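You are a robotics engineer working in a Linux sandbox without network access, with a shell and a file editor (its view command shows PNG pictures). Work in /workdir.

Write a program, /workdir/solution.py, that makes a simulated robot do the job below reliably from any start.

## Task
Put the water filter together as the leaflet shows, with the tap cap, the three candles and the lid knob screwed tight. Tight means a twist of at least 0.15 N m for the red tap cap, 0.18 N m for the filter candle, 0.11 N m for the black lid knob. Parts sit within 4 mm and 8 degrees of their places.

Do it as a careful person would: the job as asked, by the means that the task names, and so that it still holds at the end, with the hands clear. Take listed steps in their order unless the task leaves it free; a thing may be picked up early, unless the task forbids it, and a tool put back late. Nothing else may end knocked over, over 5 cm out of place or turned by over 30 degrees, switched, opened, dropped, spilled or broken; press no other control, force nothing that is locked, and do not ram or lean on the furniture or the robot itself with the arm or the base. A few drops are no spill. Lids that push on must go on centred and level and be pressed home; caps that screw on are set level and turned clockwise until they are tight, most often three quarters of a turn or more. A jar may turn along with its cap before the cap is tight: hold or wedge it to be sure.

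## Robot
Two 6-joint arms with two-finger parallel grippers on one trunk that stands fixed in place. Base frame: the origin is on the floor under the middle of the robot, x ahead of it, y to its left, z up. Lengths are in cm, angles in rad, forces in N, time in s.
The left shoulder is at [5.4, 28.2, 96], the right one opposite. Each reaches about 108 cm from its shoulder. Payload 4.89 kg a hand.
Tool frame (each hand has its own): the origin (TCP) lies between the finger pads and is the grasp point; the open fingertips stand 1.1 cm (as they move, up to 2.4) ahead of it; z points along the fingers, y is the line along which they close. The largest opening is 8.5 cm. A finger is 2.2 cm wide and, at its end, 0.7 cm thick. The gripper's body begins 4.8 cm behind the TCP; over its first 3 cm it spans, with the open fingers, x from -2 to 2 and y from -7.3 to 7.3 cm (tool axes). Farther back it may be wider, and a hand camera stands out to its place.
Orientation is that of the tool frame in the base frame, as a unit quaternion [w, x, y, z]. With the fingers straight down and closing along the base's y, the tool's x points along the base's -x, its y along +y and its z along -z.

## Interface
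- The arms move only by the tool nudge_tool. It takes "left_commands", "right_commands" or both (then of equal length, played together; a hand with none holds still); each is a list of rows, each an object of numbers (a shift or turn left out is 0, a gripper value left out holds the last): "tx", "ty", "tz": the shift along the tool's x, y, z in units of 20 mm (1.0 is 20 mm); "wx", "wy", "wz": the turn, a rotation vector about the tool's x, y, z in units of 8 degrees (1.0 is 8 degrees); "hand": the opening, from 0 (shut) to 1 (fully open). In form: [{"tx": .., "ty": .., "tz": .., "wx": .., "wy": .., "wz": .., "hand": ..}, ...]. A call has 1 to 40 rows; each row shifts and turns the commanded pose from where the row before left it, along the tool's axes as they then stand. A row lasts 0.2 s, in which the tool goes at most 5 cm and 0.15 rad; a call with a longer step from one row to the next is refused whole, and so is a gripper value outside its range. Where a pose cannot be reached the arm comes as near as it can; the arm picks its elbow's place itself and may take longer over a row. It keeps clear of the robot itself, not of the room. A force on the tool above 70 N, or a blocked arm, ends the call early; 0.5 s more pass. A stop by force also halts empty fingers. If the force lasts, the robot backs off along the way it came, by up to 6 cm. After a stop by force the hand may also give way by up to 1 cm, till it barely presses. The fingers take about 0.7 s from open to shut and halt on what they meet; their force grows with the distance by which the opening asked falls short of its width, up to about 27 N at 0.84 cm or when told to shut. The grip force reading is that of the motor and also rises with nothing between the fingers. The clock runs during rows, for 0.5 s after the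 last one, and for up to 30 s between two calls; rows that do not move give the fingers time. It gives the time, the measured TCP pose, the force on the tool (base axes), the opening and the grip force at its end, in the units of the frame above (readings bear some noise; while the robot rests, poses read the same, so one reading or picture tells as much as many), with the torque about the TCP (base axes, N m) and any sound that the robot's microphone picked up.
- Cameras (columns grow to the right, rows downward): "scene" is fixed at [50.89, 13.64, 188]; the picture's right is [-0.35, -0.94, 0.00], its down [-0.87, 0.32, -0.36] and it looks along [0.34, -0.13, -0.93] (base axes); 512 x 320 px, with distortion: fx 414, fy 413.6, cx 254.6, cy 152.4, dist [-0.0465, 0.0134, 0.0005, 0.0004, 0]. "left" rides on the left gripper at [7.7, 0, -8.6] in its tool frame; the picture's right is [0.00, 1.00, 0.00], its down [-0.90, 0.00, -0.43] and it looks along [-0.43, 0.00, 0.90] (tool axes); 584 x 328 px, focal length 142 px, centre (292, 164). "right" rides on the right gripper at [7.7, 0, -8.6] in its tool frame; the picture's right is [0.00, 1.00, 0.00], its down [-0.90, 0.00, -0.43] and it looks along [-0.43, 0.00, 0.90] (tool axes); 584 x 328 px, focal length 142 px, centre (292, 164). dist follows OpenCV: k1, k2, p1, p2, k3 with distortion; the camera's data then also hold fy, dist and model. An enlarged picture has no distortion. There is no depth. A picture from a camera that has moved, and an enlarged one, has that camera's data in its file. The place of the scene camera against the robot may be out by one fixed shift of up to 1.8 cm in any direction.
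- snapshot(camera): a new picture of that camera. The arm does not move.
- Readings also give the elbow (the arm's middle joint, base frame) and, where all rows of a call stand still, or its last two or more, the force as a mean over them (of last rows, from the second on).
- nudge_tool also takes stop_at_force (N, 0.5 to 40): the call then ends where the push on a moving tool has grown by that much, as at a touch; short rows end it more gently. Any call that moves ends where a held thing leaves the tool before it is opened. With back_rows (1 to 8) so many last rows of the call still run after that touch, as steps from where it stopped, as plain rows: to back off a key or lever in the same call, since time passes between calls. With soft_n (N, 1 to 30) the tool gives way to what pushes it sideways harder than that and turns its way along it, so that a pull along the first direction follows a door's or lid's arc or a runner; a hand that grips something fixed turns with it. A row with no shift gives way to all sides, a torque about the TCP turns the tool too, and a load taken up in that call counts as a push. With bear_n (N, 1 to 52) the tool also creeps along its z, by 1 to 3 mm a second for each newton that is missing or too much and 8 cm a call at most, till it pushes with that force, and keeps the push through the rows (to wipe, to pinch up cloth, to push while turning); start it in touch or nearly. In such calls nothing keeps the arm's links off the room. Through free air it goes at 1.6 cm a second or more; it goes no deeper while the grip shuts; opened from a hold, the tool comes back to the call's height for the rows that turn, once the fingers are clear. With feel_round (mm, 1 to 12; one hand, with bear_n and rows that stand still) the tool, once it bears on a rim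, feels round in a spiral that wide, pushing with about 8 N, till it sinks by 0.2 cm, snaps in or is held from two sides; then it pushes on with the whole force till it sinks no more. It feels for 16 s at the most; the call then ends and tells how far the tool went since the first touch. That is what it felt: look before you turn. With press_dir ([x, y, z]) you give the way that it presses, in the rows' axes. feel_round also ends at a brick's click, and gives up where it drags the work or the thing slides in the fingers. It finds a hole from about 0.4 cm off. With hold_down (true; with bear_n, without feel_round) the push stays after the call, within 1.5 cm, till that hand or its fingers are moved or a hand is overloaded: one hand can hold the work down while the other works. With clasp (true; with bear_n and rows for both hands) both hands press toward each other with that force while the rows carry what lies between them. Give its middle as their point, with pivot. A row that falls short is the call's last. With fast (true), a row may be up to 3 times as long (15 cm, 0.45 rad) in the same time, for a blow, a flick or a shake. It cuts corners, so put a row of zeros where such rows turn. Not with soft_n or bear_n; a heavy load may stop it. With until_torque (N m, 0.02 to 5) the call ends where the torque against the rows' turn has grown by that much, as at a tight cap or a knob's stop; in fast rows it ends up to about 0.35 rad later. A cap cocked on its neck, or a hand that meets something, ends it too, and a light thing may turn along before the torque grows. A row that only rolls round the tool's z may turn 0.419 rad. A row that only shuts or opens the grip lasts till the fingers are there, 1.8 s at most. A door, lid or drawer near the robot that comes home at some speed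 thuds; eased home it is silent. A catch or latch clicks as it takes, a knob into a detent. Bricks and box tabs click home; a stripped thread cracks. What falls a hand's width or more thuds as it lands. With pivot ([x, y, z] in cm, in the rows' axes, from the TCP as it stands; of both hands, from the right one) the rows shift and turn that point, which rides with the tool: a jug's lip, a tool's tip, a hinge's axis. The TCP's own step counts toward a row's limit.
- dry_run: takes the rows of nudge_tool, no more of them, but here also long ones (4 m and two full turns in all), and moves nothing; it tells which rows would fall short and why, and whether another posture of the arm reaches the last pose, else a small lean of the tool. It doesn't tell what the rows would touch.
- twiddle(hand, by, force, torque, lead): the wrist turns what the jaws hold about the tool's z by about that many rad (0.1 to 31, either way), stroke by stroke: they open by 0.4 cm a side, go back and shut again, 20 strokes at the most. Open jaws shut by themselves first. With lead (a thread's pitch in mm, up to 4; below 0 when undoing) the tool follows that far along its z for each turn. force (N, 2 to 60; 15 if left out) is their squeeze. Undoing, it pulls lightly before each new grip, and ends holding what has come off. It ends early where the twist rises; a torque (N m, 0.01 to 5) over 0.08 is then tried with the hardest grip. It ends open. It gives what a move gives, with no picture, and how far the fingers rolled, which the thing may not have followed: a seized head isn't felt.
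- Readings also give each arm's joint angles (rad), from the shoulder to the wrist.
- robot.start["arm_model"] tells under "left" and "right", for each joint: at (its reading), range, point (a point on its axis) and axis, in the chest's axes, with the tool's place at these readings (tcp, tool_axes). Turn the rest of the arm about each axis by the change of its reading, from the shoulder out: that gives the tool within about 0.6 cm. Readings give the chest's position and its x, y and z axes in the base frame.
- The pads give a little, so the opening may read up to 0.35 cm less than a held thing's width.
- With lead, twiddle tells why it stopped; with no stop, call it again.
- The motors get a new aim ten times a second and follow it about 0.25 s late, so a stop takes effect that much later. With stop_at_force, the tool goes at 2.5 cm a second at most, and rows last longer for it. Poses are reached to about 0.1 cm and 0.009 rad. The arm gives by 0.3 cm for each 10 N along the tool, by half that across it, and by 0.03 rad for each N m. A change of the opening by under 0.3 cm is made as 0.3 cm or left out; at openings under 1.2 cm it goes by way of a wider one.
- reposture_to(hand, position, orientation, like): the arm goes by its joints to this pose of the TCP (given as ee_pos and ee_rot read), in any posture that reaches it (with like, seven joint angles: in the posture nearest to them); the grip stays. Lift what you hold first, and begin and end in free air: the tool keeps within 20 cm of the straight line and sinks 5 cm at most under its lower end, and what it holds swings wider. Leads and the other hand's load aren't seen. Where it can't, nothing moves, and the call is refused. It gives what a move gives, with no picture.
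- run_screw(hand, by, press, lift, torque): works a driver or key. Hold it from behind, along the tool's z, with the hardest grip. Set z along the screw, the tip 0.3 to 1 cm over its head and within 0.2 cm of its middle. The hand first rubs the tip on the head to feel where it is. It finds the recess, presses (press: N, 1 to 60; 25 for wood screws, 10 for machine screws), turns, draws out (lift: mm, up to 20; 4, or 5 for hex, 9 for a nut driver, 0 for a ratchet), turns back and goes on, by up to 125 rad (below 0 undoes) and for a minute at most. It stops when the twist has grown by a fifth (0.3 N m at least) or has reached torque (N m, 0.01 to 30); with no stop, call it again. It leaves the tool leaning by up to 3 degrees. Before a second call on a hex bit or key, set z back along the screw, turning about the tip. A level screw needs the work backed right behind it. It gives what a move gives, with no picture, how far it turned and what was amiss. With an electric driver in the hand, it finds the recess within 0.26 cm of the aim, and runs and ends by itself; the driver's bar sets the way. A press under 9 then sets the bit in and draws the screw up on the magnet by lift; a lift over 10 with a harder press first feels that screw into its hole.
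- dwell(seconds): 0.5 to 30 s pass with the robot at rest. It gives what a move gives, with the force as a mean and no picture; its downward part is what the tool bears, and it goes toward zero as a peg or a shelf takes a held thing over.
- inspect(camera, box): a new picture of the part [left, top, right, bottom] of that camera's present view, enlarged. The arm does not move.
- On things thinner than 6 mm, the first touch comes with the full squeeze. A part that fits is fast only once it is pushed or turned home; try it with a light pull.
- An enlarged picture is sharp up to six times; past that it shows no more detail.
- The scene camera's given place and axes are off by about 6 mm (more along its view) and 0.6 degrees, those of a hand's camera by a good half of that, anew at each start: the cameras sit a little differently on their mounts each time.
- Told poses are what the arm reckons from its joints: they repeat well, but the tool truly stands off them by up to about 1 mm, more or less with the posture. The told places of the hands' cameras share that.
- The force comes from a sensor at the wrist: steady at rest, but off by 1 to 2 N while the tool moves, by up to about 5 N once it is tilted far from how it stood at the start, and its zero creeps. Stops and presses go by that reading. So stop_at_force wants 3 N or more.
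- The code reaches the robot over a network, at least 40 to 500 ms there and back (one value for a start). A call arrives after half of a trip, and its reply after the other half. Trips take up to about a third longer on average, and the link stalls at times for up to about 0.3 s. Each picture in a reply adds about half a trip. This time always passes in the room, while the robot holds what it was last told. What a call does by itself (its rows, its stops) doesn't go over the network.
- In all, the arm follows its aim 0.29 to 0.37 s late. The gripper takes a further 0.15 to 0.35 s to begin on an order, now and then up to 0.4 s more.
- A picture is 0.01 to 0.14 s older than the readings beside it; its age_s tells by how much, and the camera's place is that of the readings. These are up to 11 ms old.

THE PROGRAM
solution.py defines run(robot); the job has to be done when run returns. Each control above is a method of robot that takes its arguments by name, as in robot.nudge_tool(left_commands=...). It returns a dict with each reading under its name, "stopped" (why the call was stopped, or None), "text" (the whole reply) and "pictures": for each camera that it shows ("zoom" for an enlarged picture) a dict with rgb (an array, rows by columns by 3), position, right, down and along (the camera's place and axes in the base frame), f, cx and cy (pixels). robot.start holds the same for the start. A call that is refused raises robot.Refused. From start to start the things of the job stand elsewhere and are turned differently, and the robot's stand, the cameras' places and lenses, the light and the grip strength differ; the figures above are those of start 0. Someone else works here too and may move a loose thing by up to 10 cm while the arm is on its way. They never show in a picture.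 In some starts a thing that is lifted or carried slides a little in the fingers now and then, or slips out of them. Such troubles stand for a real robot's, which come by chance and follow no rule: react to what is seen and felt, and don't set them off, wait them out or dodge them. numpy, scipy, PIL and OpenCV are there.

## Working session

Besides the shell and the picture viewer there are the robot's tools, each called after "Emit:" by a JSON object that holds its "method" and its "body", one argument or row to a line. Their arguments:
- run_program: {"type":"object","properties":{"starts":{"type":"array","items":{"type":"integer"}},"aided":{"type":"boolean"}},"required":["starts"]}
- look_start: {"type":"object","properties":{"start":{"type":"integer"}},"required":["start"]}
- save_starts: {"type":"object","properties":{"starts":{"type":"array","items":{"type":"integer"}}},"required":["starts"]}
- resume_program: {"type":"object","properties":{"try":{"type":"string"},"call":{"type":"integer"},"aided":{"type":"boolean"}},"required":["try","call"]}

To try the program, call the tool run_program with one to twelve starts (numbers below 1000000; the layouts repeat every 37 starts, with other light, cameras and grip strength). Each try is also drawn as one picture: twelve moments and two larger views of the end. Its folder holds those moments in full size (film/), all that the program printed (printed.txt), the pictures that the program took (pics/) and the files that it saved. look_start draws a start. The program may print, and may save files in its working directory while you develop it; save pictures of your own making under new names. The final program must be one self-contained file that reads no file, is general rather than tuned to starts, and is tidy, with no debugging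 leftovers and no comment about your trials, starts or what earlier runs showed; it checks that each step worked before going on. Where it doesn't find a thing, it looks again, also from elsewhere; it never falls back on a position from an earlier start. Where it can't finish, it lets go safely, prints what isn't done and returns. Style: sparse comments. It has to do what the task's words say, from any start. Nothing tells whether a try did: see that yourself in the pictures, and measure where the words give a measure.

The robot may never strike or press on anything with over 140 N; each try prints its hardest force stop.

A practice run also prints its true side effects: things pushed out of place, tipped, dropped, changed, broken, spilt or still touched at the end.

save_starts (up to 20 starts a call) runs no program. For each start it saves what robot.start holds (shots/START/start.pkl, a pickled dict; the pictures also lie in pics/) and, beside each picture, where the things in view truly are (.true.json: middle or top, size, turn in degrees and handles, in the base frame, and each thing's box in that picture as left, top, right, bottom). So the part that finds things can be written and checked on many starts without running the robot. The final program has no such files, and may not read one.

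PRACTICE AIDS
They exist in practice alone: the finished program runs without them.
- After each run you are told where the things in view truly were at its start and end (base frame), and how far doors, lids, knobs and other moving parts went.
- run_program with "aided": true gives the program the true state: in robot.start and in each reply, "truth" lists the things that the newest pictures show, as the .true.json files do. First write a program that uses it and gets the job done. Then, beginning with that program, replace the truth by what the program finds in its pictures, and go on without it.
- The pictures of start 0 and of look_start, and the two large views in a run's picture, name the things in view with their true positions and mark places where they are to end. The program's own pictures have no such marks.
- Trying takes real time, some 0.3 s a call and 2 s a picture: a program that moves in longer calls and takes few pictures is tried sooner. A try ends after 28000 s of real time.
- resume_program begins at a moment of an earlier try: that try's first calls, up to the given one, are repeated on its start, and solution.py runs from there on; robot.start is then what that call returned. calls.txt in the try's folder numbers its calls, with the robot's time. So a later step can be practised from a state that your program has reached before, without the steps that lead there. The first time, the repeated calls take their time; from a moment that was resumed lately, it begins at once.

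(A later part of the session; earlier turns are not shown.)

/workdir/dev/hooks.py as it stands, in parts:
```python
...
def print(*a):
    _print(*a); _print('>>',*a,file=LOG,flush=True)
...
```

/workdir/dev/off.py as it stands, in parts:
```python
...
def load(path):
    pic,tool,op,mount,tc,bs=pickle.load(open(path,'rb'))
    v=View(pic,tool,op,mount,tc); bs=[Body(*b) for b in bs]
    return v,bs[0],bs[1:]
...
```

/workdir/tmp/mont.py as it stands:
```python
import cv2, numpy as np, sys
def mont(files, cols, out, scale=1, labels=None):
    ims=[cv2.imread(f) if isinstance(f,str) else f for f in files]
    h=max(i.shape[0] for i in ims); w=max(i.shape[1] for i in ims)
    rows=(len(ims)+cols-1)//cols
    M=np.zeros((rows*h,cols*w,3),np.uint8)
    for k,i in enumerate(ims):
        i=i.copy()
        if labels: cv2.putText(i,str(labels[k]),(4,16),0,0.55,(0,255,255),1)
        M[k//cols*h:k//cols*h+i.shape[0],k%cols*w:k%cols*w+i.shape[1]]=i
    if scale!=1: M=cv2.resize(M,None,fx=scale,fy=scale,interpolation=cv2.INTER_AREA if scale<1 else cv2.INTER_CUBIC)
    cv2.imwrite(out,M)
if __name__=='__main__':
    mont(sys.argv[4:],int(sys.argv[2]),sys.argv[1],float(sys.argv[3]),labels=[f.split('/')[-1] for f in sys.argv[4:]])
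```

```bash
cd /workdir && md5sum solution.py && ls runs/053_start25 runs/053_start25/film && ls runs/053_start25/pics | tail -60 && tail -110 runs/053_start25/calls.txt | cut -c1-200
```

```text
6fe1fb929e4b419a69da9ac3be451348  solution.py
runs/053_start25:
calls.txt
film
film.png
pics
printed.txt
solution.py

runs/053_start25/film:
00_0s.png
01_36s.png
02_63s.png
03_86s.png
04_110s.png
05_140s.png
06_166s.png
07_214s.png
08_267s.png
09_332s.png
10_391s.png
11_462s.png
130_zoom.json
130_zoom.png
139_zoom.json
139_zoom.png
149_zoom.json
149_zoom.png
160_zoom.json
160_zoom.png
162_zoom.json
162_zoom.png
165_zoom.json
165_zoom.png
166_zoom.json
166_zoom.png
170_zoom.json
170_zoom.png
173_zoom.json
173_zoom.png
179_zoom.json
179_zoom.png
180_zoom.json
180_zoom.png
182_zoom.json
182_zoom.png
185_zoom.json
185_zoom.png
189_zoom.json
189_zoom.png
190_zoom.json
190_zoom.png
196_zoom.json
196_zoom.png
197_zoom.json
197_zoom.png
200_zoom.json
200_zoom.png
202_zoom.json
202_zoom.png
206_zoom.json
206_zoom.png
212_zoom.json
212_zoom.png
213_zoom.json
213_zoom.png
216_zoom.json
216_zoom.png
218_zoom.json
218_zoom.png
222_zoom.json
222_zoom.png
228_zoom.json
228_zoom.png
229_zoom.json
229_zoom.png
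231_zoom.json
231_zoom.png
234_zoom.json
234_zoom.png
237_zoom.json
237_zoom.png
94 186.1 s nudge_tool
95 190.1 s nudge_tool
96 190.2 s inspect
97 191.2 s nudge_tool
98 195.1 s nudge_tool
99 199.0 s nudge_tool
100 202.9 s nudge_tool
101 206.9 s nudge_tool
102 210.8 s nudge_tool
103 214.2 s nudge_tool
104 214.3 s inspect
105 215.4 s nudge_tool
106 219.2 s nudge_tool
107 223.2 s nudge_tool
108 227.5 s nudge_tool
109 231.0 s nudge_tool
110 235.1 s nudge_tool
111 238.6 s nudge_tool
112 238.7 s inspect
113 239.7 s nudge_tool
114 243.8 s nudge_tool
115 247.7 s nudge_tool
116 253.0 s nudge_tool
117 256.9 s nudge_tool
118 259.6 s nudge_tool
119 261.3 s nudge_tool
120 261.4 s inspect
121 262.4 s nudge_tool
122 263.5 s dwell
123 264.6 s dwell
124 267.5 s nudge_tool
125 270.6 s nudge_tool
126 271.7 s dwell
127 272.8 s dwell
128 274.7 s nudge_tool
129 276.6 s nudge_tool
130 276.6 s inspect
131 279.1 s nudge_tool
132 279.2 s inspect
133 282.1 s nudge_tool
134 282.2 s inspect
135 282.7 s inspect
136 284.7 s nudge_tool
137 286.2 s nudge_tool
138 288.9 s nudge_tool
139 289.0 s inspect
140 291.2 s nudge_tool
141 293.1 s nudge_tool
142 293.2 s inspect
143 295.8 s nudge_tool
144 297.1 s nudge_tool
145 299.2 s nudge_tool
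146 301.7 s nudge_tool
147 301.8 s inspect
148 301.9 s inspect
149 310.2 s nudge_tool
150 310.3 s inspect
151 314.5 s nudge_tool
152 314.6 s inspect
153 329.8 s nudge_tool
154 332.1 s nudge_tool
155 332.2 s inspect
156 332.5 s inspect
157 334.4 s nudge_tool
158 335.9 s nudge_tool
159 337.0 s nudge_tool
160 339.1 s nudge_tool
161 342.2 s nudge_tool
162 342.3 s inspect
163 342.4 s inspect
164 350.4 s nudge_tool
165 350.5 s inspect
166 354.7 s nudge_tool
167 354.8 s inspect
168 370.4 s nudge_tool
169 372.6 s nudge_tool
170 372.7 s inspect
171 374.6 s nudge_tool
172 376.1 s nudge_tool
173 377.1 s nudge_tool
174 379.2 s nudge_tool
175 382.3 s nudge_tool
176 382.4 s inspect
177 382.6 s inspect
178 390.6 s nudge_tool
179 390.7 s inspect
180 394.9 s nudge_tool
181 394.9 s inspect
182 410.1 s nudge_tool
183 412.6 s nudge_tool
184 412.7 s inspect
185 414.6 s nudge_tool
186 416.0 s nudge_tool
187 417.1 s nudge_tool
188 419.2 s nudge_tool
189 422.3 s nudge_tool
190 422.4 s inspect
191 422.5 s inspect
192 430.3 s nudge_tool
193 430.4 s inspect
194 434.5 s nudge_tool
195 434.6 s inspect
196 449.5 s nudge_tool
197 451.8 s nudge_tool
198 451.9 s inspect
199 453.7 s nudge_tool
200 455.3 s nudge_tool
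201 456.5 s nudge_tool
202 458.6 s nudge_tool
203 462.1 s nudge_tool
```

View /workdir/runs/053_start25/film.png

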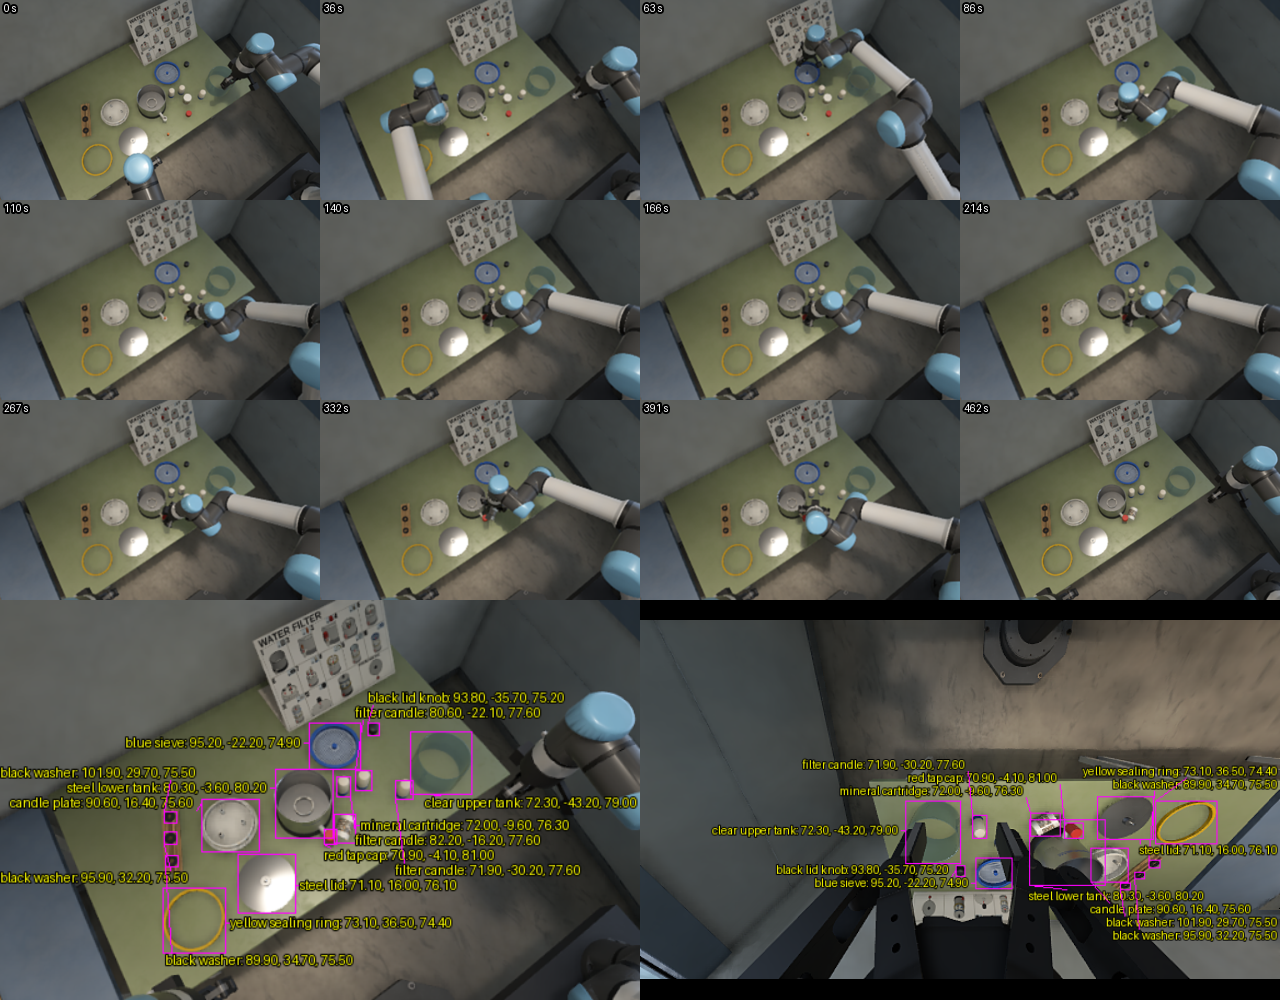

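```bash
cd /workdir && ls runs/053_start25/pics/*.png | sed 's/.*\///' | tr '\n' ' '; cd runs/053_start25/pics && python3 /workdir/tmp/mont.py /workdir/tmp/m25.png 4 0.6 160_zoom.png 162_zoom.png 165_zoom.png 166_zoom.png 170_zoom.png 173_zoom.png 179_zoom.png 180_zoom.png 185_zoom.png 189_zoom.png 190_zoom.png 200_zoom.png 206_zoom.png 216_zoom.png 222_zoom.png 237_zoom.png; cat /workdir/dev/hooks.py /workdir/dev/full.py; ls /workdir/dev
```

```text
000_left.png 000_right.png 000_scene.png 005_zoom.png 006_zoom.png 007_zoom.png 011_zoom.png 012_zoom.png 013_zoom.png 016_zoom.png 018_zoom.png 021_zoom.png 023_zoom.png 027_zoom.png 030_zoom.png 032_zoom.png 035_zoom.png 038_zoom.png 039_zoom.png 040_zoom.png 042_zoom.png 045_zoom.png 046_zoom.png 049_zoom.png 053_zoom.png 055_zoom.png 058_zoom.png 065_zoom.png 068_zoom.png 070_zoom.png 071_zoom.png 076_zoom.png 080_zoom.png 084_zoom.png 086_zoom.png 094_zoom.png 099_zoom.png 109_zoom.png 120_zoom.png 130_zoom.png 139_zoom.png 149_zoom.png 160_zoom.png 162_zoom.png 165_zoom.png 166_zoom.png 170_zoom.png 173_zoom.png 179_zoom.png 180_zoom.png 182_zoom.png 185_zoom.png 189_zoom.png 190_zoom.png 196_zoom.png 197_zoom.png 200_zoom.png 202_zoom.png 206_zoom.png 212_zoom.png 213_zoom.png 216_zoom.png 218_zoom.png 222_zoom.png 228_zoom.png 229_zoom.png 231_zoom.png 234_zoom.png 237_zoom.png import pickle, os, time
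np.set_printoptions(precision=2, suppress=True, linewidth=200)
LOG=open('log.txt','w')
_print=print
def print(*a):
    _print(*a); _print('>>',*a,file=LOG,flush=True)
class Spy:
    def __init__(s, robot): s._r=robot; s.n=0; s.start=robot.start; s.Refused=robot.Refused; s.truth=robot.start.get('truth'); s.t=0
    def __getattr__(s, name):
        f=getattr(s._r,name)
        def g(**kw):
            r=f(**kw); s.n+=1; s.t=r.get('clock',s.t)
            if r.get('truth'): s.truth=r['truth']
            extra=[l for l in r['text'].split('\n') if not l.startswith(('left','right','chest','clock','taken','truth')) and 'times;' not in l and 'as much as was asked' not in l and 'the amount asked' not in l]
            if extra: print('   [%d %s]'%(s.n,name),' | '.join(extra)[:330])
            return r
        return g
def _note(self,what,*a):
    n=self.robot.n
    if what=='step': LOG.write('== step %d %s call %d t %.0f\n'%(self.done,a[0],n,self.robot.t)); return
    if a and isinstance(a[0],View):
        v,b,others=a[:3]; im=(255*(v.rgb[...,::-1]/255.)**.8).astype('u1').copy()
        for p in Outline(v,b,others).pixels: cv2.circle(im,(int(p[0]*16),int(p[1]*16)),12,(255,0,255),-1,cv2.LINE_AA,4)
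        cv2.imwrite('v%03d_%s_%s.jpg'%(n,what,b.kind.replace(' ','')),im)
        pickle.dump((dict(rgb=v.rgb,f=v.f,cx=v.centre[0]+.5,cy=v.centre[1]+.5),v.tool,v.opening,((v.eye-v.tool[0])@v.tool[1],v.tool[1].T@v.axes),v.table_colour,[(o.kind,o.pos,o.rot) for o in [b]+list(others)]),open('v%03d%s.pkl'%(n,'b' if what=='examine2' else ''),'wb'))
        a=(b.kind,b.pos,'lean %.1f'%(b.lean/DEG))+a[3:]
    def f(x): return '%.2f'%x if isinstance(x,float) else '('+' '.join(map(f,x))+')' if isinstance(x,tuple) else str(x)
    LOG.write(' '.join([str(n),what,*map(f,a)])+'\n'); LOG.flush()
Job.note=_note
Job.robot=property(lambda self: self.left.robot)
def show(job,arm,tag=''):
    b=arm.held().pos if arm.load else arm.pose[0]
    print(job.robot.n,tag,b-[0,0,TABLE],'F',arm.told('contact_force'),'T',arm.told('ft_torque'),'op',arm.opening)
def _rest(self, seconds=1):
    self.reply = self.robot.dwell(seconds=seconds); return self.told('mean force')
Arm.rest=_rest
_run=run
def run(robot):
    t=time.time(); _run(Spy(robot)); print('real %.0f cpu %.0f'%(time.time()-t,time.process_time()))
axis.py
core0.py
dims.py
dims_fit.py
dims_show.py
drop.py
e1.py
e2.py
e3.py
e4.py
e5.py
explib.py
flip.py
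full.py
grip_rect.py
hooks.py
kin.py
off.py
pl.py
quick.py
rect.py
stats.py
stuck.py
surv.py
t_cal.py
t_cal2.py
t_search.py
t_stud.py
tight.py
upto.py
x1.py
x2.py
x3.py
x4.py
```

View /workdir/tmp/m25.png

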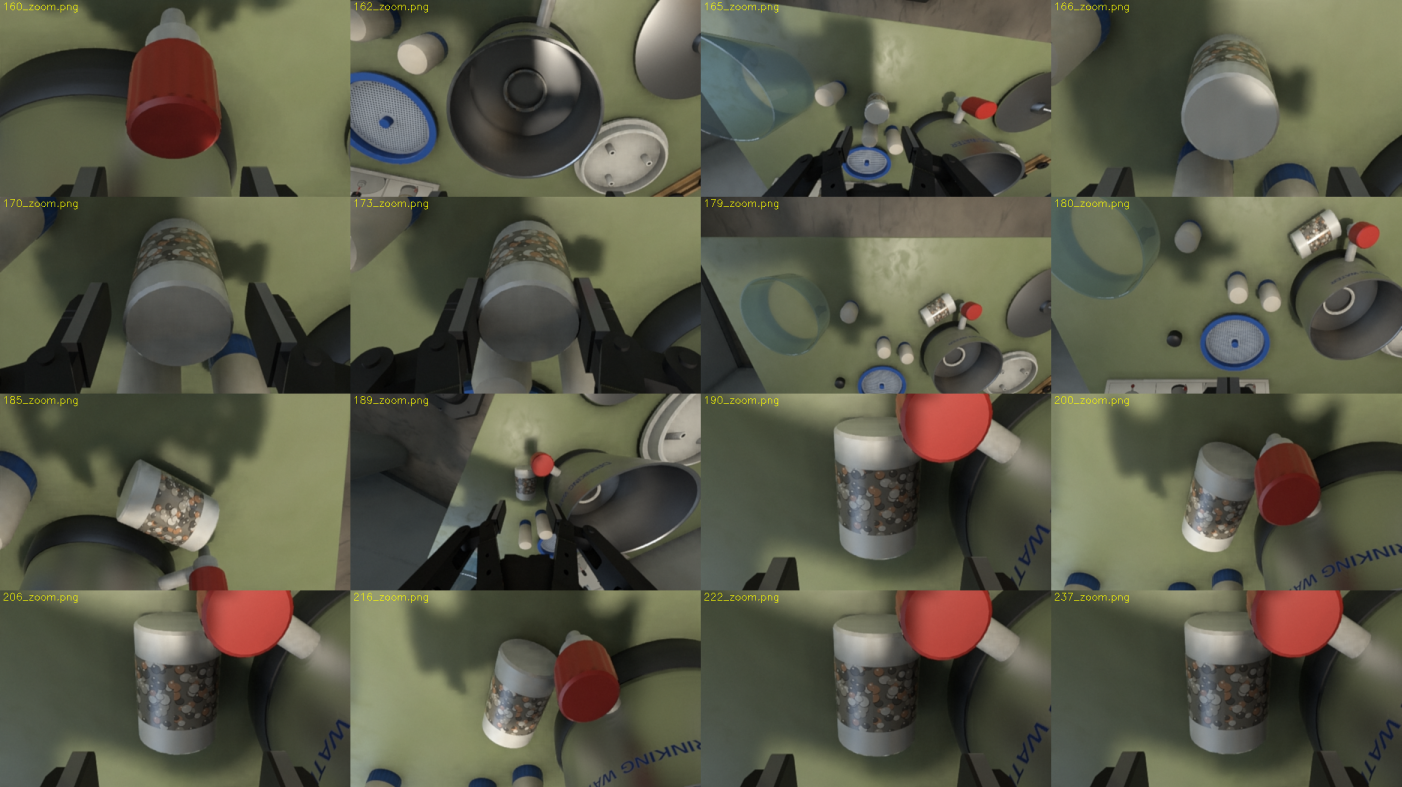

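```bash
cd /workdir && cat dev/off.py; echo ------; cat dev/stuck.py; echo ------; cat dev/drop.py; echo ------; cat dev/pl.py; echo -----; cat dev/flip.py; ls shots | tr '\n' ' '; ls tmp | tr '\n' ' '
```

```text
import glob,pickle,sys
src=''.join(open(f).read() for f in sorted(glob.glob('/workdir/src/*.py')))
exec(src)
np.set_printoptions(precision=3,suppress=True,linewidth=200)
sys.path.insert(0,'/workdir/tmp')
from mont import mont
def load(path):
    pic,tool,op,mount,tc,bs=pickle.load(open(path,'rb'))
    v=View(pic,tool,op,mount,tc); bs=[Body(*b) for b in bs]
    return v,bs[0],bs[1:]
def draw(v,b,others=(),s=2,gamma=.6):
    im=cv2.resize((255*(v.rgb[...,::-1]/255.)**gamma).astype('u1'),None,fx=s,fy=s,interpolation=cv2.INTER_CUBIC)
    for bb in (b if isinstance(b,list) else [b]):
        for p in Outline(v,bb,others).pixels: cv2.circle(im,(int(((p[0]+.5)*s-.5)*16),int(((p[1]+.5)*s-.5)*16)),14,(255,0,255),-1,cv2.LINE_AA,4)
    return im
------
AM={'left': {'at': [0.04294, 0.30788, 0.0, 1.48388, 1.79088, 1.57115, 0.04294], 'range': [[-2.96706, 2.96706], [-1.65806, 1.95477], [0.0, 0.0], [0.03491, 2.86234], [-1.15192, 4.76475], [-2.96706, 2.96706], [-3.05433, 3.05433]], 'point': [[6.0, 42.0, 0.0], [5.41, 28.21, 0.0], [5.41, 28.21, 0.0], [18.84, 40.75, 40.5], [57.05, 39.11, 31.91], [56.51, 26.42, 31.91], [66.49, 25.99, 21.9]], 'axis': [[0.0, 0.0, -1.0], [0.0429, 0.9991, 0.0], [0.0, 0.0, 0.0], [0.0429, 0.9991, 0.0], [-0.0429, -0.9991, 0.0], [0.9991, -0.0429, -0.0008], [0.0008, -0.0004, 1.0]], 'slides': [False, False, False, False, False, False, False], 'tcp': [66.48, 26.0, 7.7], 'tool_axes': [[-1.0, 0.0, 0.0008], [0.0, 1.0, 0.0004], [-0.0008, 0.0004, -1.0]]}, 'right': {'at': [0.1508, 0.11397, 0.0, 1.6893, 1.80362, 1.57045, 0.15237], 'range': [[-2.96706, 2.96706], [-1.65806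, 1.95477], [0.0, 0.0], [0.03491, 2.86234], [-1.15192, 4.76475], [-2.96706, 2.96706], [-3.05433, 3.05433]], 'point': [[6.0, -42.0, 0.0], [3.93, -28.36, 0.0], [3.93, -28.36, 0.0], [10.68, -40.58, 42.22], [48.39, -34.85, 33.19], [46.48, -22.3, 33.19], [56.37, -20.79, 23.19]], 'axis': [[0.0, 0.0, 1.0], [-0.1502, 0.9887, 0.0], [0.0, 0.0, 0.0], [-0.1502, 0.9887, 0.0], [0.1502, -0.9887, 0.0], [-0.9887, -0.1502, -0.0003], [0.0002, 0.0005, -1.0]], 'slides': [False, False, False, False, False, False, False], 'tcp': [56.37, -20.78, 8.99], 'tool_axes': [[-1.0, 0.0015, -0.0002], [0.0015, 1.0, 0.0005], [0.0002, 0.0005, -1.0]]}}
LENS={'left': {'f': 142.5, 'cx': 292.0, 'cy': 164.0}, 'right': {'f': 142.5, 'cx': 292.0, 'cy': 164.0}}
NAMES={'steel lower tank':'tank','orange valve pin':'pin','mineral cartridge':'cartridge','candle plate':'plate','black washer':'washer','yellow sealing ring':'ring','clear upper tank':'upper tank','blue sieve':'sieve','steel lid':'lid','red tap cap':'cap','filter candle':'candle','black lid knob':'knob'}
def run(robot):
    spy=Spy(robot); spy.start=dict(robot.dwell(seconds=.5),arm_model=AM,pictures={k:dict(f=v['f'],cx=v['cx'],cy=v['cy'],rgb=np.zeros((328,584,3))) for k,v in LENS.items()})
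    job=Job(spy); arm=job.left; job.active=arm; arm.asked=arm.opening
    arm.move(raised(arm.commanded,10))
    truth=spy.snapshot(camera='scene')['truth']
    print([(t['name'],t['centre']) for t in truth if 'washer' in t['name']])
    c=np.array([95.95,-7.45,74.])
    job.built=[Body('tank',c),Body('tap',c+[-TAP_RADIUS,0,TAP_FOOT]),Body('plate',c+11.7*UP)]
    job.built+=[Body(k,SEATS[k].place(job.fixed(SEATS[k].base)[0])) for k in ('pin','cap','cartridge')]
    job.loose=[Body('lid',[74.3,17.7,74]),Body('ring',[72.4,38.2,74]),Body('upper tank',[73.3,-47,74]),Body('sieve',[91.5,-23.3,74]),Body('knob',[95.6,-36.4,74]),
      Body('washer',[96.3,34.8,75.3]),Body('washer',[102.8,35.4,75.3])]+[Body('candle',p) for p in ([79,-14.2,74],[78.8,-22.3,74],[78.8,-30.9,74])]
    job.rack=6*DEG
    dummy=Body('washer',[0,0,0]); job.built.append(dummy)
    job.travel(arm,(np.array([74,24,TABLE+38]),tool_axes(0,12*DEG)),opening=0.)
    view=arm.picture(WIDE_BOX); spots=np.array([(74+a,24+b,TABLE) for a in range(-8,20) for b in range(-25,15)])
    arm.table_colour=np.median(view.sample(view.tones,view.project(spots[view.sees(spots)])[None])[0],0)
    job.calibrate(arm,'lid'); job.built.remove(dummy)
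    job.note_studs()
    base=job.base_for('washer'); job.let_go=base.pos
    job.persist(job.fit_part,'washer',base)
    job.persist(job.park,arm)
------
NAMES={'cap':'tap cap','knob':'knob','pin':'pin','cartridge':'cartridge','candle':'filter candle','washer':'washer','plate':'plate','ring':'ring','upper tank':'upper','sieve':'sieve','lid':'steel lid'}
START=int(os.getcwd().split('start')[-1]); RNG=np.random.default_rng(START*7+int(os.getcwd().split('/')[-1][:3]) if os.getcwd().split('/')[-1][:3].isdigit() else START)
D={'left':None,'step':-1}
def truth(job,kind,near):
    t=[x for x in job.robot.truth or [] if NAMES[kind] in x['name']]
    if not t: return 'unseen'
    x=min(t,key=lambda x:np.linalg.norm(np.array(x['centre'])-near))
    return 'truth %s tilt %s'%(x['centre'],x['tilt'])
_lower=Job.lower
def _lo(self,arm,base,near):
    if D['step']!=self.done and RNG.random()<CHANCE.get(arm.load.kind,CHANCE['*']): D['left']=int(RNG.integers(2,16))
    D['step']=self.done
    try: return _lower(self,arm,base,near)
    finally: D['left']=None
Job.lower=_lo
_send=Arm.send
def _se(self,rows,**o):
    if D['left'] is not None and self.load:
        if o: D['left']=None
        elif len(rows)<=D['left']+2: D['left']=max(1,D['left']-len(rows))
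        else:
            k=D['left']; D['left']=None
            rows=[dict(r,hand=min(1,(GRIPS[self.load.kind].width+2.5)/FULL_OPENING)) if i>=k else r for i,r in enumerate(rows[:k+3])]
            _send(self,rows); self.grip(self.asked)
            print('DROP',self.load.kind,'at',self.held().pos)
            return 'dropped'
    return _send(self,rows,**o)
Arm.send=_se
_ex=Job.examine
def _examine(self,arm,goal):
    before=list(self.loose); ok=_ex(self,arm,goal); b=([x for x in self.loose if x not in before] or [goal])[0]
    self.note('EX',goal.kind,ok,b.middle,'lean %.0f'%(b.lean/DEG),truth(self,goal.kind,b.middle))
    return ok
Job.examine=_examine
_p2=print
def print(*a):
    s=' '.join(map(str,a))
    if s.startswith(('Setback: dropped','   [')): LOG.write('>> '+s+'\n')
    else: _p2(*a)
CHANCE={'*':.25,'pin':.6,'cap':.6,'cartridge':.3,'knob':.9,'washer':.25,'candle':.4,'lid':.6,'sieve':.6}
------
exec(open('/workdir/dev/off.py').read())
import os
os.chdir('/workdir/tmp')
exec(open('/workdir/dev/hooks.py').read())
class R:
    n=0;t=0
    def dwell(s,**k): return {}
for path in sys.argv[1:]:
    job=restore(R(),path)
    arm=job.left; base=job.base_for('washer'); body=job.part('washer'); grip=GRIPS['washer']
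    print(path,body.pos,base.pos,job.rack/DEG)
    others=job.bodies(body)
    def parts(foot,yaw,tilt,op):
        pose=grip.pose(foot,yaw,tilt); points=hand_points(op); world=points@pose[1].T+pose[0]
        beyond = (world[:, 0] - .3 * (world[:, 2] - TABLE)).max() - max(100, foot[0] + body.shape.radius + 2)
        return {b.kind:round(job.crowding(world,[b]),2) for b in others if job.crowding(world,[b])>0},round(beyond,1)
    for tilt in np.arange(0,51,10)*DEG:
        print(round(tilt/DEG),'take',parts(body.pos,job.rack,tilt,4.4),'put',[parts(base.pos+1.6*UP,y*DEG,tilt,3.9) for y in (-90,-50,0)])
-----
NAMES={'cap':'tap cap','knob':'knob','pin':'pin','cartridge':'cartridge','candle':'filter candle','washer':'washer','plate':'plate','ring':'ring','upper tank':'upper','sieve':'sieve','lid':'steel lid'}
def truth(job,kind,near):
    t=[x for x in job.robot.truth or [] if NAMES[kind] in x['name']]
    if not t: return None
    x=min(t,key=lambda x:np.linalg.norm(np.array(x['centre'])-near))
    return 'truth %s tilt %s yaw %s'%(x['centre'],x['tilt'],x['yaw'])
def flipped(b): return Body(b.kind,b.pos+b.rot[:,2]*b.shape.height,b.rot@turn([0,np.pi,0]))
_ex=Job.examine
def _examine(self,arm,goal):
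    ok=_ex(self,arm,goal); b=self.loose[0] if ok else goal
    print(goal.kind,ok,'goal',goal.middle,'seen',b.middle,'lean %.0f dot %.2f'%(b.lean/DEG,b.rot[:,2]@goal.rot[:,2]),truth(self,goal.kind,b.middle))
    if ok: self.forget(b)
    self.loose.insert(0,flipped(b) if b.rot[:,2]@goal.rot[:,2]<0 else b)
    return True
Job.examine=_examine
n=int(os.getcwd().split('start')[-1])
def _assemble(self):
    for b in [b for b in self.loose if b.kind=='upper tank']: pass
    for kind in ['cap','knob']:
        arm=self.left if kind=='washer' else self.right
        try:
            for k in range(5):
                self.failures=2
                b=self.part(kind)
                if not b.fallen: self.forget(b); b=flipped(b); self.loose.insert(0,b)
                self.tip_up(arm,b)
        except Trouble as t:
            print('trouble',t); self.recover(arm)
Job.assemble=_assemble
SURE=.15
0 1 10 11 12 13 14 15 16 17 18 19 2 3 4 5 6 7 8 9 cal.py cal2.py dims.pkl judge.py log.txt m.png m1.png m2.png m25.png m3.png mont.py solution_046.py solution_052.py src_026 src_030 src_035 src_042 src_045 src_051 src_052 stats.py t.py t_ident.py tidy.py wrows.pkl wtest.py wtest2.py wtest3.py 
```

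```bash
cd /workdir && for s in 20 23; do ls runs/053_start$s/pics/*.png | sed 's/.*\///;s/_zoom.png//' | tr '\n' ' '; echo; done; python3 - <<'E'
import glob,json,os
for s in (20,23):
    out=[]
    for f in sorted(glob.glob(f'/workdir/runs/053_start{s}/pics/*_zoom.json')):
        j=json.load(open(f)); 
        n=int(os.path.basename(f)[:3])
        if 230<n<400: out.append((n,[round(x) for x in j.get('position',[0,0,0])]))
    print(s,out)
E
```

```text
000_left.png 000_right.png 000_scene.png 005 006 007 011 012 013 016 018 021 023 027 030 032 035 038 039 040 042 045 046 049 053 056 058 067 069 071 073 078 081 084 086 094 099 109 119 129 139 148 159 161 164 165 168 171 175 177 191 194 197 198 200 201 204 207 209 212 218 220 221 223 224 226 227 231 234 236 238 245 246 248 249 251 252 255 258 261 263 269 270 272 273 275 279 282 284 286 292 293 297 298 300 301 305 308 310 313 319 323 332 341 350 359 367 378 380 381 383 384 387 390 392 394 401 405 413 422 431 439 448 458 460 461 463 464 468 471 474 476 482 486 495 503 512 520 528 539 542 544 545 549 552 555 557 563 567 569 572 575 577 579 585 587 589 590 593 596 599 601 607 610 612 615 618 620 622 628 631 634 636 638 641 644 646 648 654 658 667 675 683 692 700 710 
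000_left.png 000_right.png 000_scene.png 005 006 007 011 012 013 016 018 021 023 027 030 032 035 038 039 040 042 045 046 049 053 056 058 065 068 070 071 076 080 084 086 095 100 110 120 130 140 150 161 163 165 166 171 174 178 180 194 197 200 201 203 204 207 210 212 215 221 223 224 226 227 230 231 234 237 239 241 248 249 251 252 254 255 258 261 264 266 272 273 275 276 278 282 285 287 289 290 296 297 301 302 304 305 309 312 314 317 323 327 336 345 354 363 371 385 387 388 390 391 394 397 399 401 408 412 421 429 438 446 455 465 467 468 470 471 475 479 481 483 489 493 502 510 519 527 535 549 552 554 555 559 562 564 566 572 576 578 581 584 586 588 594 596 598 599 602 605 608 610 616 619 621 624 627 629 631 637 640 643 645 647 650 653 655 657 663 667 676 684 692 701 709 719 
20 [(231, [76, 42, 81]), (234, [76, 42, 83]), (236, [82, -3, 97]), (238, [82, -3, 97]), (245, [82, -3, 98]), (246, [82, -3, 98]), (248, [80, 0, 105]), (249, [80, 0, 105]), (251, [83, 40, 85]), (252, [83, 40, 85]), (255, [83, 40, 82]), (258, [83, 40, 84]), (261, [86, 4, 98]), (263, [87, 4, 98]), (269, [87, 4, 99]), (270, [87, 4, 99]), (272, [80, 0, 105]), (273, [80, 0, 105]), (275, [91, 38, 88]), (279, [91, 38, 85]), (282, [91, 38, 86]), (284, [83, 8, 101]), (286, [83, 8, 101]), (292, [83, 8, 101]), (293, [83, 8, 101]), (297, [81, -6, 106]), (298, [81, -6, 106]), (300, [62, -25, 92]), (301, [62, -25, 92]), (305, [62, -25, 85]), (308, [62, -25, 86]), (310, [89, -14, 103]), (313, [89, -14, 103]), (319, [89, -13, 99]), (323, [89, -14, 99]), (332, [89, -14, 99]), (341, [89, -14, 99]), (350, [89, -14, 99]), (359, [89, -14, 99]), (367, [89, -14, 98]), (378, [87, -13, 102]), (380, [81, -6, 106]), (381, [81, -6, 106]), (383, [68, -18, 91]), (384, [68, -18, 91]), (387, [68, -18, 86]), (390, [69, -18, 87]), (392, [83,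 -8, 104]), (394, [83, -8, 104])]
23 [(231, [78, 45, 87]), (234, [78, 45, 84]), (237, [78, 45, 85]), (239, [80, -2, 100]), (241, [80, -2, 100]), (248, [79, -1, 100]), (249, [79, -1, 100]), (251, [77, 1, 106]), (252, [77, 1, 106]), (254, [83, 42, 86]), (255, [83, 42, 86]), (258, [83, 42, 83]), (261, [83, 42, 85]), (264, [84, 5, 99]), (266, [84, 5, 99]), (272, [84, 5, 100]), (273, [84, 5, 99]), (275, [77, 1, 106]), (276, [77, 1, 106]), (278, [91, 38, 89]), (282, [91, 38, 86]), (285, [91, 38, 87]), (287, [79, 9, 101]), (289, [79, 9, 101]), (290, [79, 9, 101]), (296, [79, 9, 102]), (297, [79, 9, 102]), (301, [78, -4, 107]), (302, [78, -4, 107]), (304, [64, -26, 94]), (305, [64, -26, 94]), (309, [64, -26, 87]), (312, [64, -26, 88]), (314, [85, -11, 105]), (317, [85, -11, 105]), (323, [85, -11, 101]), (327, [85, -11, 101]), (336, [85, -11, 101]), (345, [85, -11, 101]), (354, [85, -11, 100]), (363, [85, -11, 100]), (371, [85, -11, 100]), (385, [83, -9, 104]), (387, [78, -4, 107]), (388, [78, -4, 107]), (390, [70, -19, 94]), (391, [70, -19, 94]), (394, [70, -19, 88]), (397, [70, -19, 90]), (399, [80, -6, 106])]
```

```bash
cd /workdir/runs && python3 /workdir/tmp/mont.py /workdir/tmp/m.png 2 1 053_start20/pics/297_zoom.png 053_start20/pics/458_zoom.png 053_start23/pics/301_zoom.png 053_start23/pics/465_zoom.png
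```

```text
(no output)
```

View /workdir/tmp/m.png

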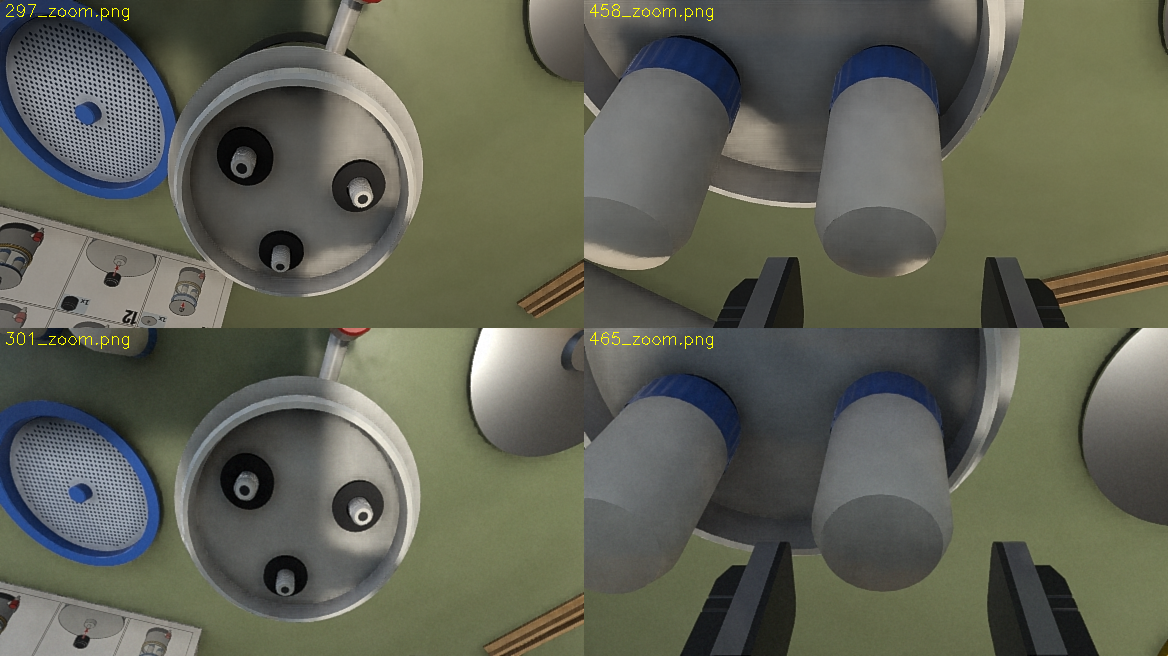

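```bash
cd /workdir && ls shots/0 shots/0/pics; python3 - <<'E'
import pickle,json,glob
s=pickle.load(open('/workdir/shots/0/start.pkl','rb')); print(s.keys())
f=glob.glob('/workdir/shots/0/**/*scene*.true.json',recursive=True)[0]; j=json.load(open(f)); print(f); print(j if isinstance(j,dict) and len(str(j))<1500 else str(j)[:1500])
E
nproc
```

```text
shots/0:
pics
start.pkl

shots/0/pics:
000_left.json
000_left.png
000_left.true.json
000_right.json
000_right.png
000_right.true.json
000_scene.json
000_scene.png
000_scene.true.json
dict_keys(['stopped', 'text', 'clock', 'left_ee_pos', 'left_ee_rot', 'left_contact_force', 'left_ft_torque', 'left_opening', 'left_finger_force', 'left_joint angles', 'left_elbow', 'right_ee_pos', 'right_ee_rot', 'right_contact_force', 'right_ft_torque', 'right_opening', 'right_finger_force', 'right_joint angles', 'right_elbow', 'chest position', 'chest axes', 'pictures', 'arm_model'])
/workdir/shots/0/pics/000_scene.true.json
{'time_s': 0.0, 'things': [{'name': 'steel lower tank', 'centre': [85.5, -2.3, 80.2], 'size': [16.0, 21.0, 12.5], 'yaw': -93.0, 'tilt': 0, 'foot_top_z': [74.0, 86.5], 'box': [241, 127, 299, 209]}, {'name': 'orange valve pin', 'centre': [68.8, -12.5, 75.7], 'size': [1.2, 1.2, 3.4], 'yaw': -77.0, 'tilt': 0, 'foot_top_z': [74.0, 77.4], 'box': [326, 215, 332, 222]}, {'name': 'mineral cartridge', 'centre': [70.5, -31.2, 77.4], 'size': [4.5, 4.5, 6.8], 'yaw': -113.0, 'tilt': 0, 'foot_top_z': [74.0, 80.7], 'box': [378, 177, 401, 199]}, {'name': 'candle plate', 'centre': [93.1, 17.5, 75.6], 'size': [15.8, 15.8, 3.3], 'yaw': -85.0, 'tilt': 0, 'foot_top_z': [74.0, 77.3], 'box': [169, 149, 225, 203]}, {'name': 'black washer', 'centre': [105.7, 37.7, 75.5], 'size': [3.2, 3.0, 0.5], 'yaw': -69.0, 'tilt': 0, 'foot_top_z': [75.3, 75.8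], 'box': [111, 153, 123, 164]}, {'name': 'black washer', 'centre': [99.6, 35.4, 75.5], 'size': [3.2, 3.0, 0.5], 'yaw': -69.0, 'tilt': 0, 'foot_top_z': [75.3, 75.8], 'box': [124, 170, 135, 181]}, {'name': 'black washer', 'centre': [93.5, 33.1, 75.5], 'size': [3.2, 3.0, 0.5], 'yaw': -69.0, 'tilt': 0, 'foot_top_z': [75.3, 75.8], 'box': [137, 186, 149, 197]}, {'name': 'yellow sealing ring', 'centre': [73.3, 41.2, 74.4], 'size': [15.8, 15.8, 0.9], 'yaw': -98.0, 'tilt': 0, 'foot_top_z': [74.0, 74.9], 'box': [103, 255, 120, 300]}, {'name': 'clear upper tank', 'centre': [75.5, -43.8, 79.0], 'size': [15.0, 15.0, 10.0], 'yaw': -91.0, 'tilt': 0, 'foot_top_z': [74.0, 84.0
2
```

```bash
cd /workdir && grep -h -E "^[0-9]+ (tip|lay) " runs/*/log.txt | awk '{$1="";print}' | grep " tip " | tail -90
```

```text
 tip knob [ 87.2 -39.46 75.6 ] 90.00 78.89 -101.11 17.50 4.23
 tip knob [ 87.22 -35.94 75.6 ] 90.00 19.65 19.65 -17.50 3.43
 tip knob [ 87.36 -36.14 75.6 ] 90.00 -19.69 -19.69 0.00 3.05
 tip knob [ 87.31 -36.08 75.53] 90.29 -20.24 -20.24 0.00 3.02
 tip cap [ 62.52 -13.31 75.52] 180.00 157.88 0.00 35.00 0.61
 tip cap [ 65.7 -12.21 75.61] 92.25 118.98 -61.02 0.00 3.23
 tip cap [ 66.07 -12.04 75.5 ] 92.13 -20.17 -20.17 35.00 0.64
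 tip cap [ 65.96 -11.98 75.53] 179.72 -38.28 0.00 35.00 0.61
 tip cap [ 65.9 -12.04 75.55] 90.00 119.91 -60.09 0.00 3.22
 tip knob [ 94.29 -39.18 75.25] 180.00 169.74 40.00 35.00 0.71
 tip knob [ 86.41 -42.12 75.6 ] 90.00 -81.31 -81.31 0.00 3.40
 tip knob [ 87.3 -42.21 75.6 ] 90.00 -40.52 -40.52 0.00 3.10
 tip knob [ 87.28 -42.21 75.6 ] 90.00 -40.16 -40.16 0.00 3.10
 tip knob [ 87.37 -42.33 75.6 ] 90.00 -40.27 -40.27 0.00 3.10
 tip cap [70.82 -5.87 75.53] 180.00 167.64 0.00 35.00 0.61
 tip cap [66. -5.87 75.47] 91.63 -80.15 -80.15 35.00 1.00
 tip cap [65.89 -6.02 75.54] 179.55 44.51 0.00 35.00 0.61
 tip cap [66.53 -5.95 75.55] 90.00 -80.72 -80.72 35.00 1.01
 tip cap [66.02 -5.96 75.34] 179.87 107.71 0.00 35.00 0.61
 tip knob [ 88.01 -36.12 75.25] 180.00 119.18 -80.00 0.00 3.39
 tip knob [ 65.74 -39.07 75.25] 180.00 -61.26 0.00 35.00 0.61
 tip knob [ 65.94 -38.95 75.6 ] 90.00 -99.64 80.36 0.00 3.39
 tip knob [ 66.17 -38.92 75.6 ] 90.00 19.34 19.34 35.00 0.63
 tip knob [ 65.98 -38.95 75.26] 179.74 -72.66 0.00 35.00 0.61
 tip pin [68.55 -1.09 74.6 ] 90.00 -67.55 35.00 True 0.28
 tip pin [ 74.43 -15.67 74.6 ] 90.00 100.18 -17.50 False 22.42
 tip pin [ 72.09 -15.29 74.6 ] 90.00 -0.72 35.00 True 0.00
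 tip pin [67.05 1.05 74.6 ] 90.00 -16.26 35.00 True 0.02
 tip candle [ 74.06 -24.23 75.8 ] 90.00 27.61 35.00 True 0.05
 tip knob [ 88.53 -17.84 75.66] 87.12 80.16 0.00 False 5.39
 tip knob [ 87.09 -21.04 75.6 ] 90.00 -21.82 35.00 True 0.03
 tip candle [88.72 -1.31 88.8 ] 90.00 52.07 35.00 False 59.23
 tip candle [88.83 -1.33 88.8 ] 90.00 51.03 35.00 False 60.88
 tip candle [88.6 -1.19 88.8 ] 90.00 55.80 17.50 False 65.65
 tip candle [88.66 -1.15 88.8 ] 90.00 54.68 17.50 False 65.64
 tip pin [70.32 0.16 74.69] 90.25 2.84 35.00 True 0.75
 tip candle [ 74.63 -10.05 75.8 ] 90.00 -51.81 17.50 False 118.12
 tip candle [ 74.62 -10.05 75.8 ] 90.00 -51.89 17.50 False 118.12
 tip candle [ 74.62 -10.04 75.8 ] 90.00 -51.85 17.50 False 116.47
 tip candle [ 74.65 -10.07 75.8 ] 90.00 -51.88 17.50 False 118.12
 tip knob [89.4 -2.31 98.35] 89.76 -8.12 35.00 True 78.43
 tip knob [ 78.05 -17.96 75.26] 179.77 0.00 35.00 True 0.00
 tip knob [ 75.07 -17.79 75.41] 90.59 -39.55 35.00 True 0.10
 tip knob [89.44 -2.33 98.3 ] 89.43 -12.58 35.00 True 85.41
 tip knob [ 74.94 -14.96 75.25] 179.93 0.00 35.00 True 0.00
 tip knob [ 68.96 -14.69 75.6 ] 90.00 -19.66 35.00 True 0.02
 tip candle [ 69.07 -14.1 75.8 ] 90.00 86.36 0.00 False 5.45
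 tip candle [ 69.05 -14.81 75.8 ] 90.00 -20.09 35.00 True 0.02
 tip candle [96.68 -2.58 88.8 ] 90.00 -20.91 35.00 False 59.91
 tip knob [ 84.27 -25.85 75.6 ] 90.00 134.81 35.00 True 1.42
 tip pin [ 75.98 -10.54 74.6 ] 90.00 -77.53 35.00 True 12.22
 tip pin [ 75.98 -10.57 74.6 ] 90.00 -77.53 35.00 True 12.22
 tip pin [ 75.96 -10.57 74.6 ] 90.00 -77.94 35.00 True 15.52
 tip pin [ 75.99 -10.57 74.6 ] 90.00 -77.54 35.00 True 12.22
 tip candle [ 76.49 -19.04 75.8 ] 90.00 -87.49 0.00 False 67.57
 tip candle [ 75.98 -19.08 75.8 ] 90.00 -82.98 0.00 False 67.52
 tip candle [ 75.97 -19.09 75.8 ] 90.00 -82.92 0.00 False 65.87
 tip candle [ 77.02 -18.96 75.8 ] 90.00 -82.78 0.00 False 74.12
 tip knob [ 84.2 -13.49 75.26] 179.49 80.00 35.00 True 0.39
 tip knob [ 75.15 -18.14 75.6 ] 90.00 -39.31 35.00 True 0.09
 tip cap [ 76.51 -12.46 75.55] 90.00 -84.19 0.00 False 10.17 False 0.91
 tip cap [65.92 -8.91 75.55] 90.00 -0.38 35.00 True 0.00 False 0.00
 tip cap [ 77.66 -10.94 75.53] 179.67 -100.00 -17.50 False 12.12 False 0.00
 tip cap [ 66.02 -11.93 75.54] 179.32 0.00 35.00 True 0.00 False 0.00
 tip cap [66.51 -9.24 75.57] 89.10 -99.85 35.00 True 0.79 False 0.00
 tip candle [74.72 -9.31 75.8 ] 90.00 30.11 17.50 False 7.71 True 0.00
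 tip candle [ 75.54 -12.36 75.8 ] 90.00 -10.34 35.00 True 1.21 False 0.00
 tip cap [ 65.22 -20.05 75.6 ] 88.17 -41.05 0.00 False 5.10 False 0.00
 tip cap [ 66.07 -14.97 75.55] 90.00 -19.65 35.00 True 0.02 False 0.00
 tip candle [ 80.84 -21.99 75.8 ] 90.00 83.81 0.00 False 5.43 False 0.00
 tip candle [ 78.01 -22.03 75.8 ] 90.00 0.35 35.00 True 0.00 False 0.00
 tip cartridge [ 73.17 -19. 76.25] 90.00 41.59 35.00 True 2.06 False 0.00
 tip knob [ 91.16 -31.75 75.55] 90.37 3.11 35.00 True 0.00 False 0.00
 tip candle [ 75.29 -19.78 75.8 ] 90.00 58.54 35.00 True 0.21 False 0.00
 tip candle [ 70.46 -13.43 75.8 ] 90.00 -4.13 35.00 True 0.00 False 0.00
 tip knob [ 92.56 -25.89 75.26] 179.60 0.00 35.00 True 0.00 False 0.00
 tip knob [ 81.06 -27.03 75.6 ] 90.00 -59.70 35.00 True 0.22 False 0.00
 tip candle [ 75.17 -27.14 75.8 ] 90.00 45.71 35.00 True 2.20 False 0.00
 tip knob [ 92.7 -29.41 75.52] 89.48 -13.83 0.00 False 5.01 False 0.00
 tip knob [ 86.92 -30.02 75.6 ] 90.00 19.40 35.00 True 0.02 False 0.00
 tip cap [ 68.14 -14.89 75.57] 89.19 -41.81 0.00 False 5.11 False 0.00
 tip cap [ 68.93 -15.03 75.55] 90.00 -21.51 35.00 True 0.03 False 0.00
 tip candle [ 81.4 -22.73 75.8 ] 90.00 57.12 35.00 True 1.85 False 0.00
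 tip candle [ 87.14 -27.7 75.8 ] 90.00 26.45 0.00 False 6.04 True 0.00
 tip candle [ 81.52 -28.02 75.8 ] 90.00 -9.66 35.00 True 0.01 False 0.00
 tip knob [ 93.01 -20.81 75.6 ] 90.00 50.12 0.00 False 5.27 False 0.00
 tip knob [ 86.96 -21.07 75.6 ] 90.00 -20.24 35.00 True 0.02 False 0.00
 tip cap [66.31 -2.51 75.52] 180.00 0.00 35.00 True 0.00 False 0.00
 tip cap [65.89 -2.88 75.55] 90.00 100.27 35.00 True 0.61 False 0.00
 tip washer [108.5 -9.04 74.98] 105.73 -93.03 35.00 True inf False 0.00
```

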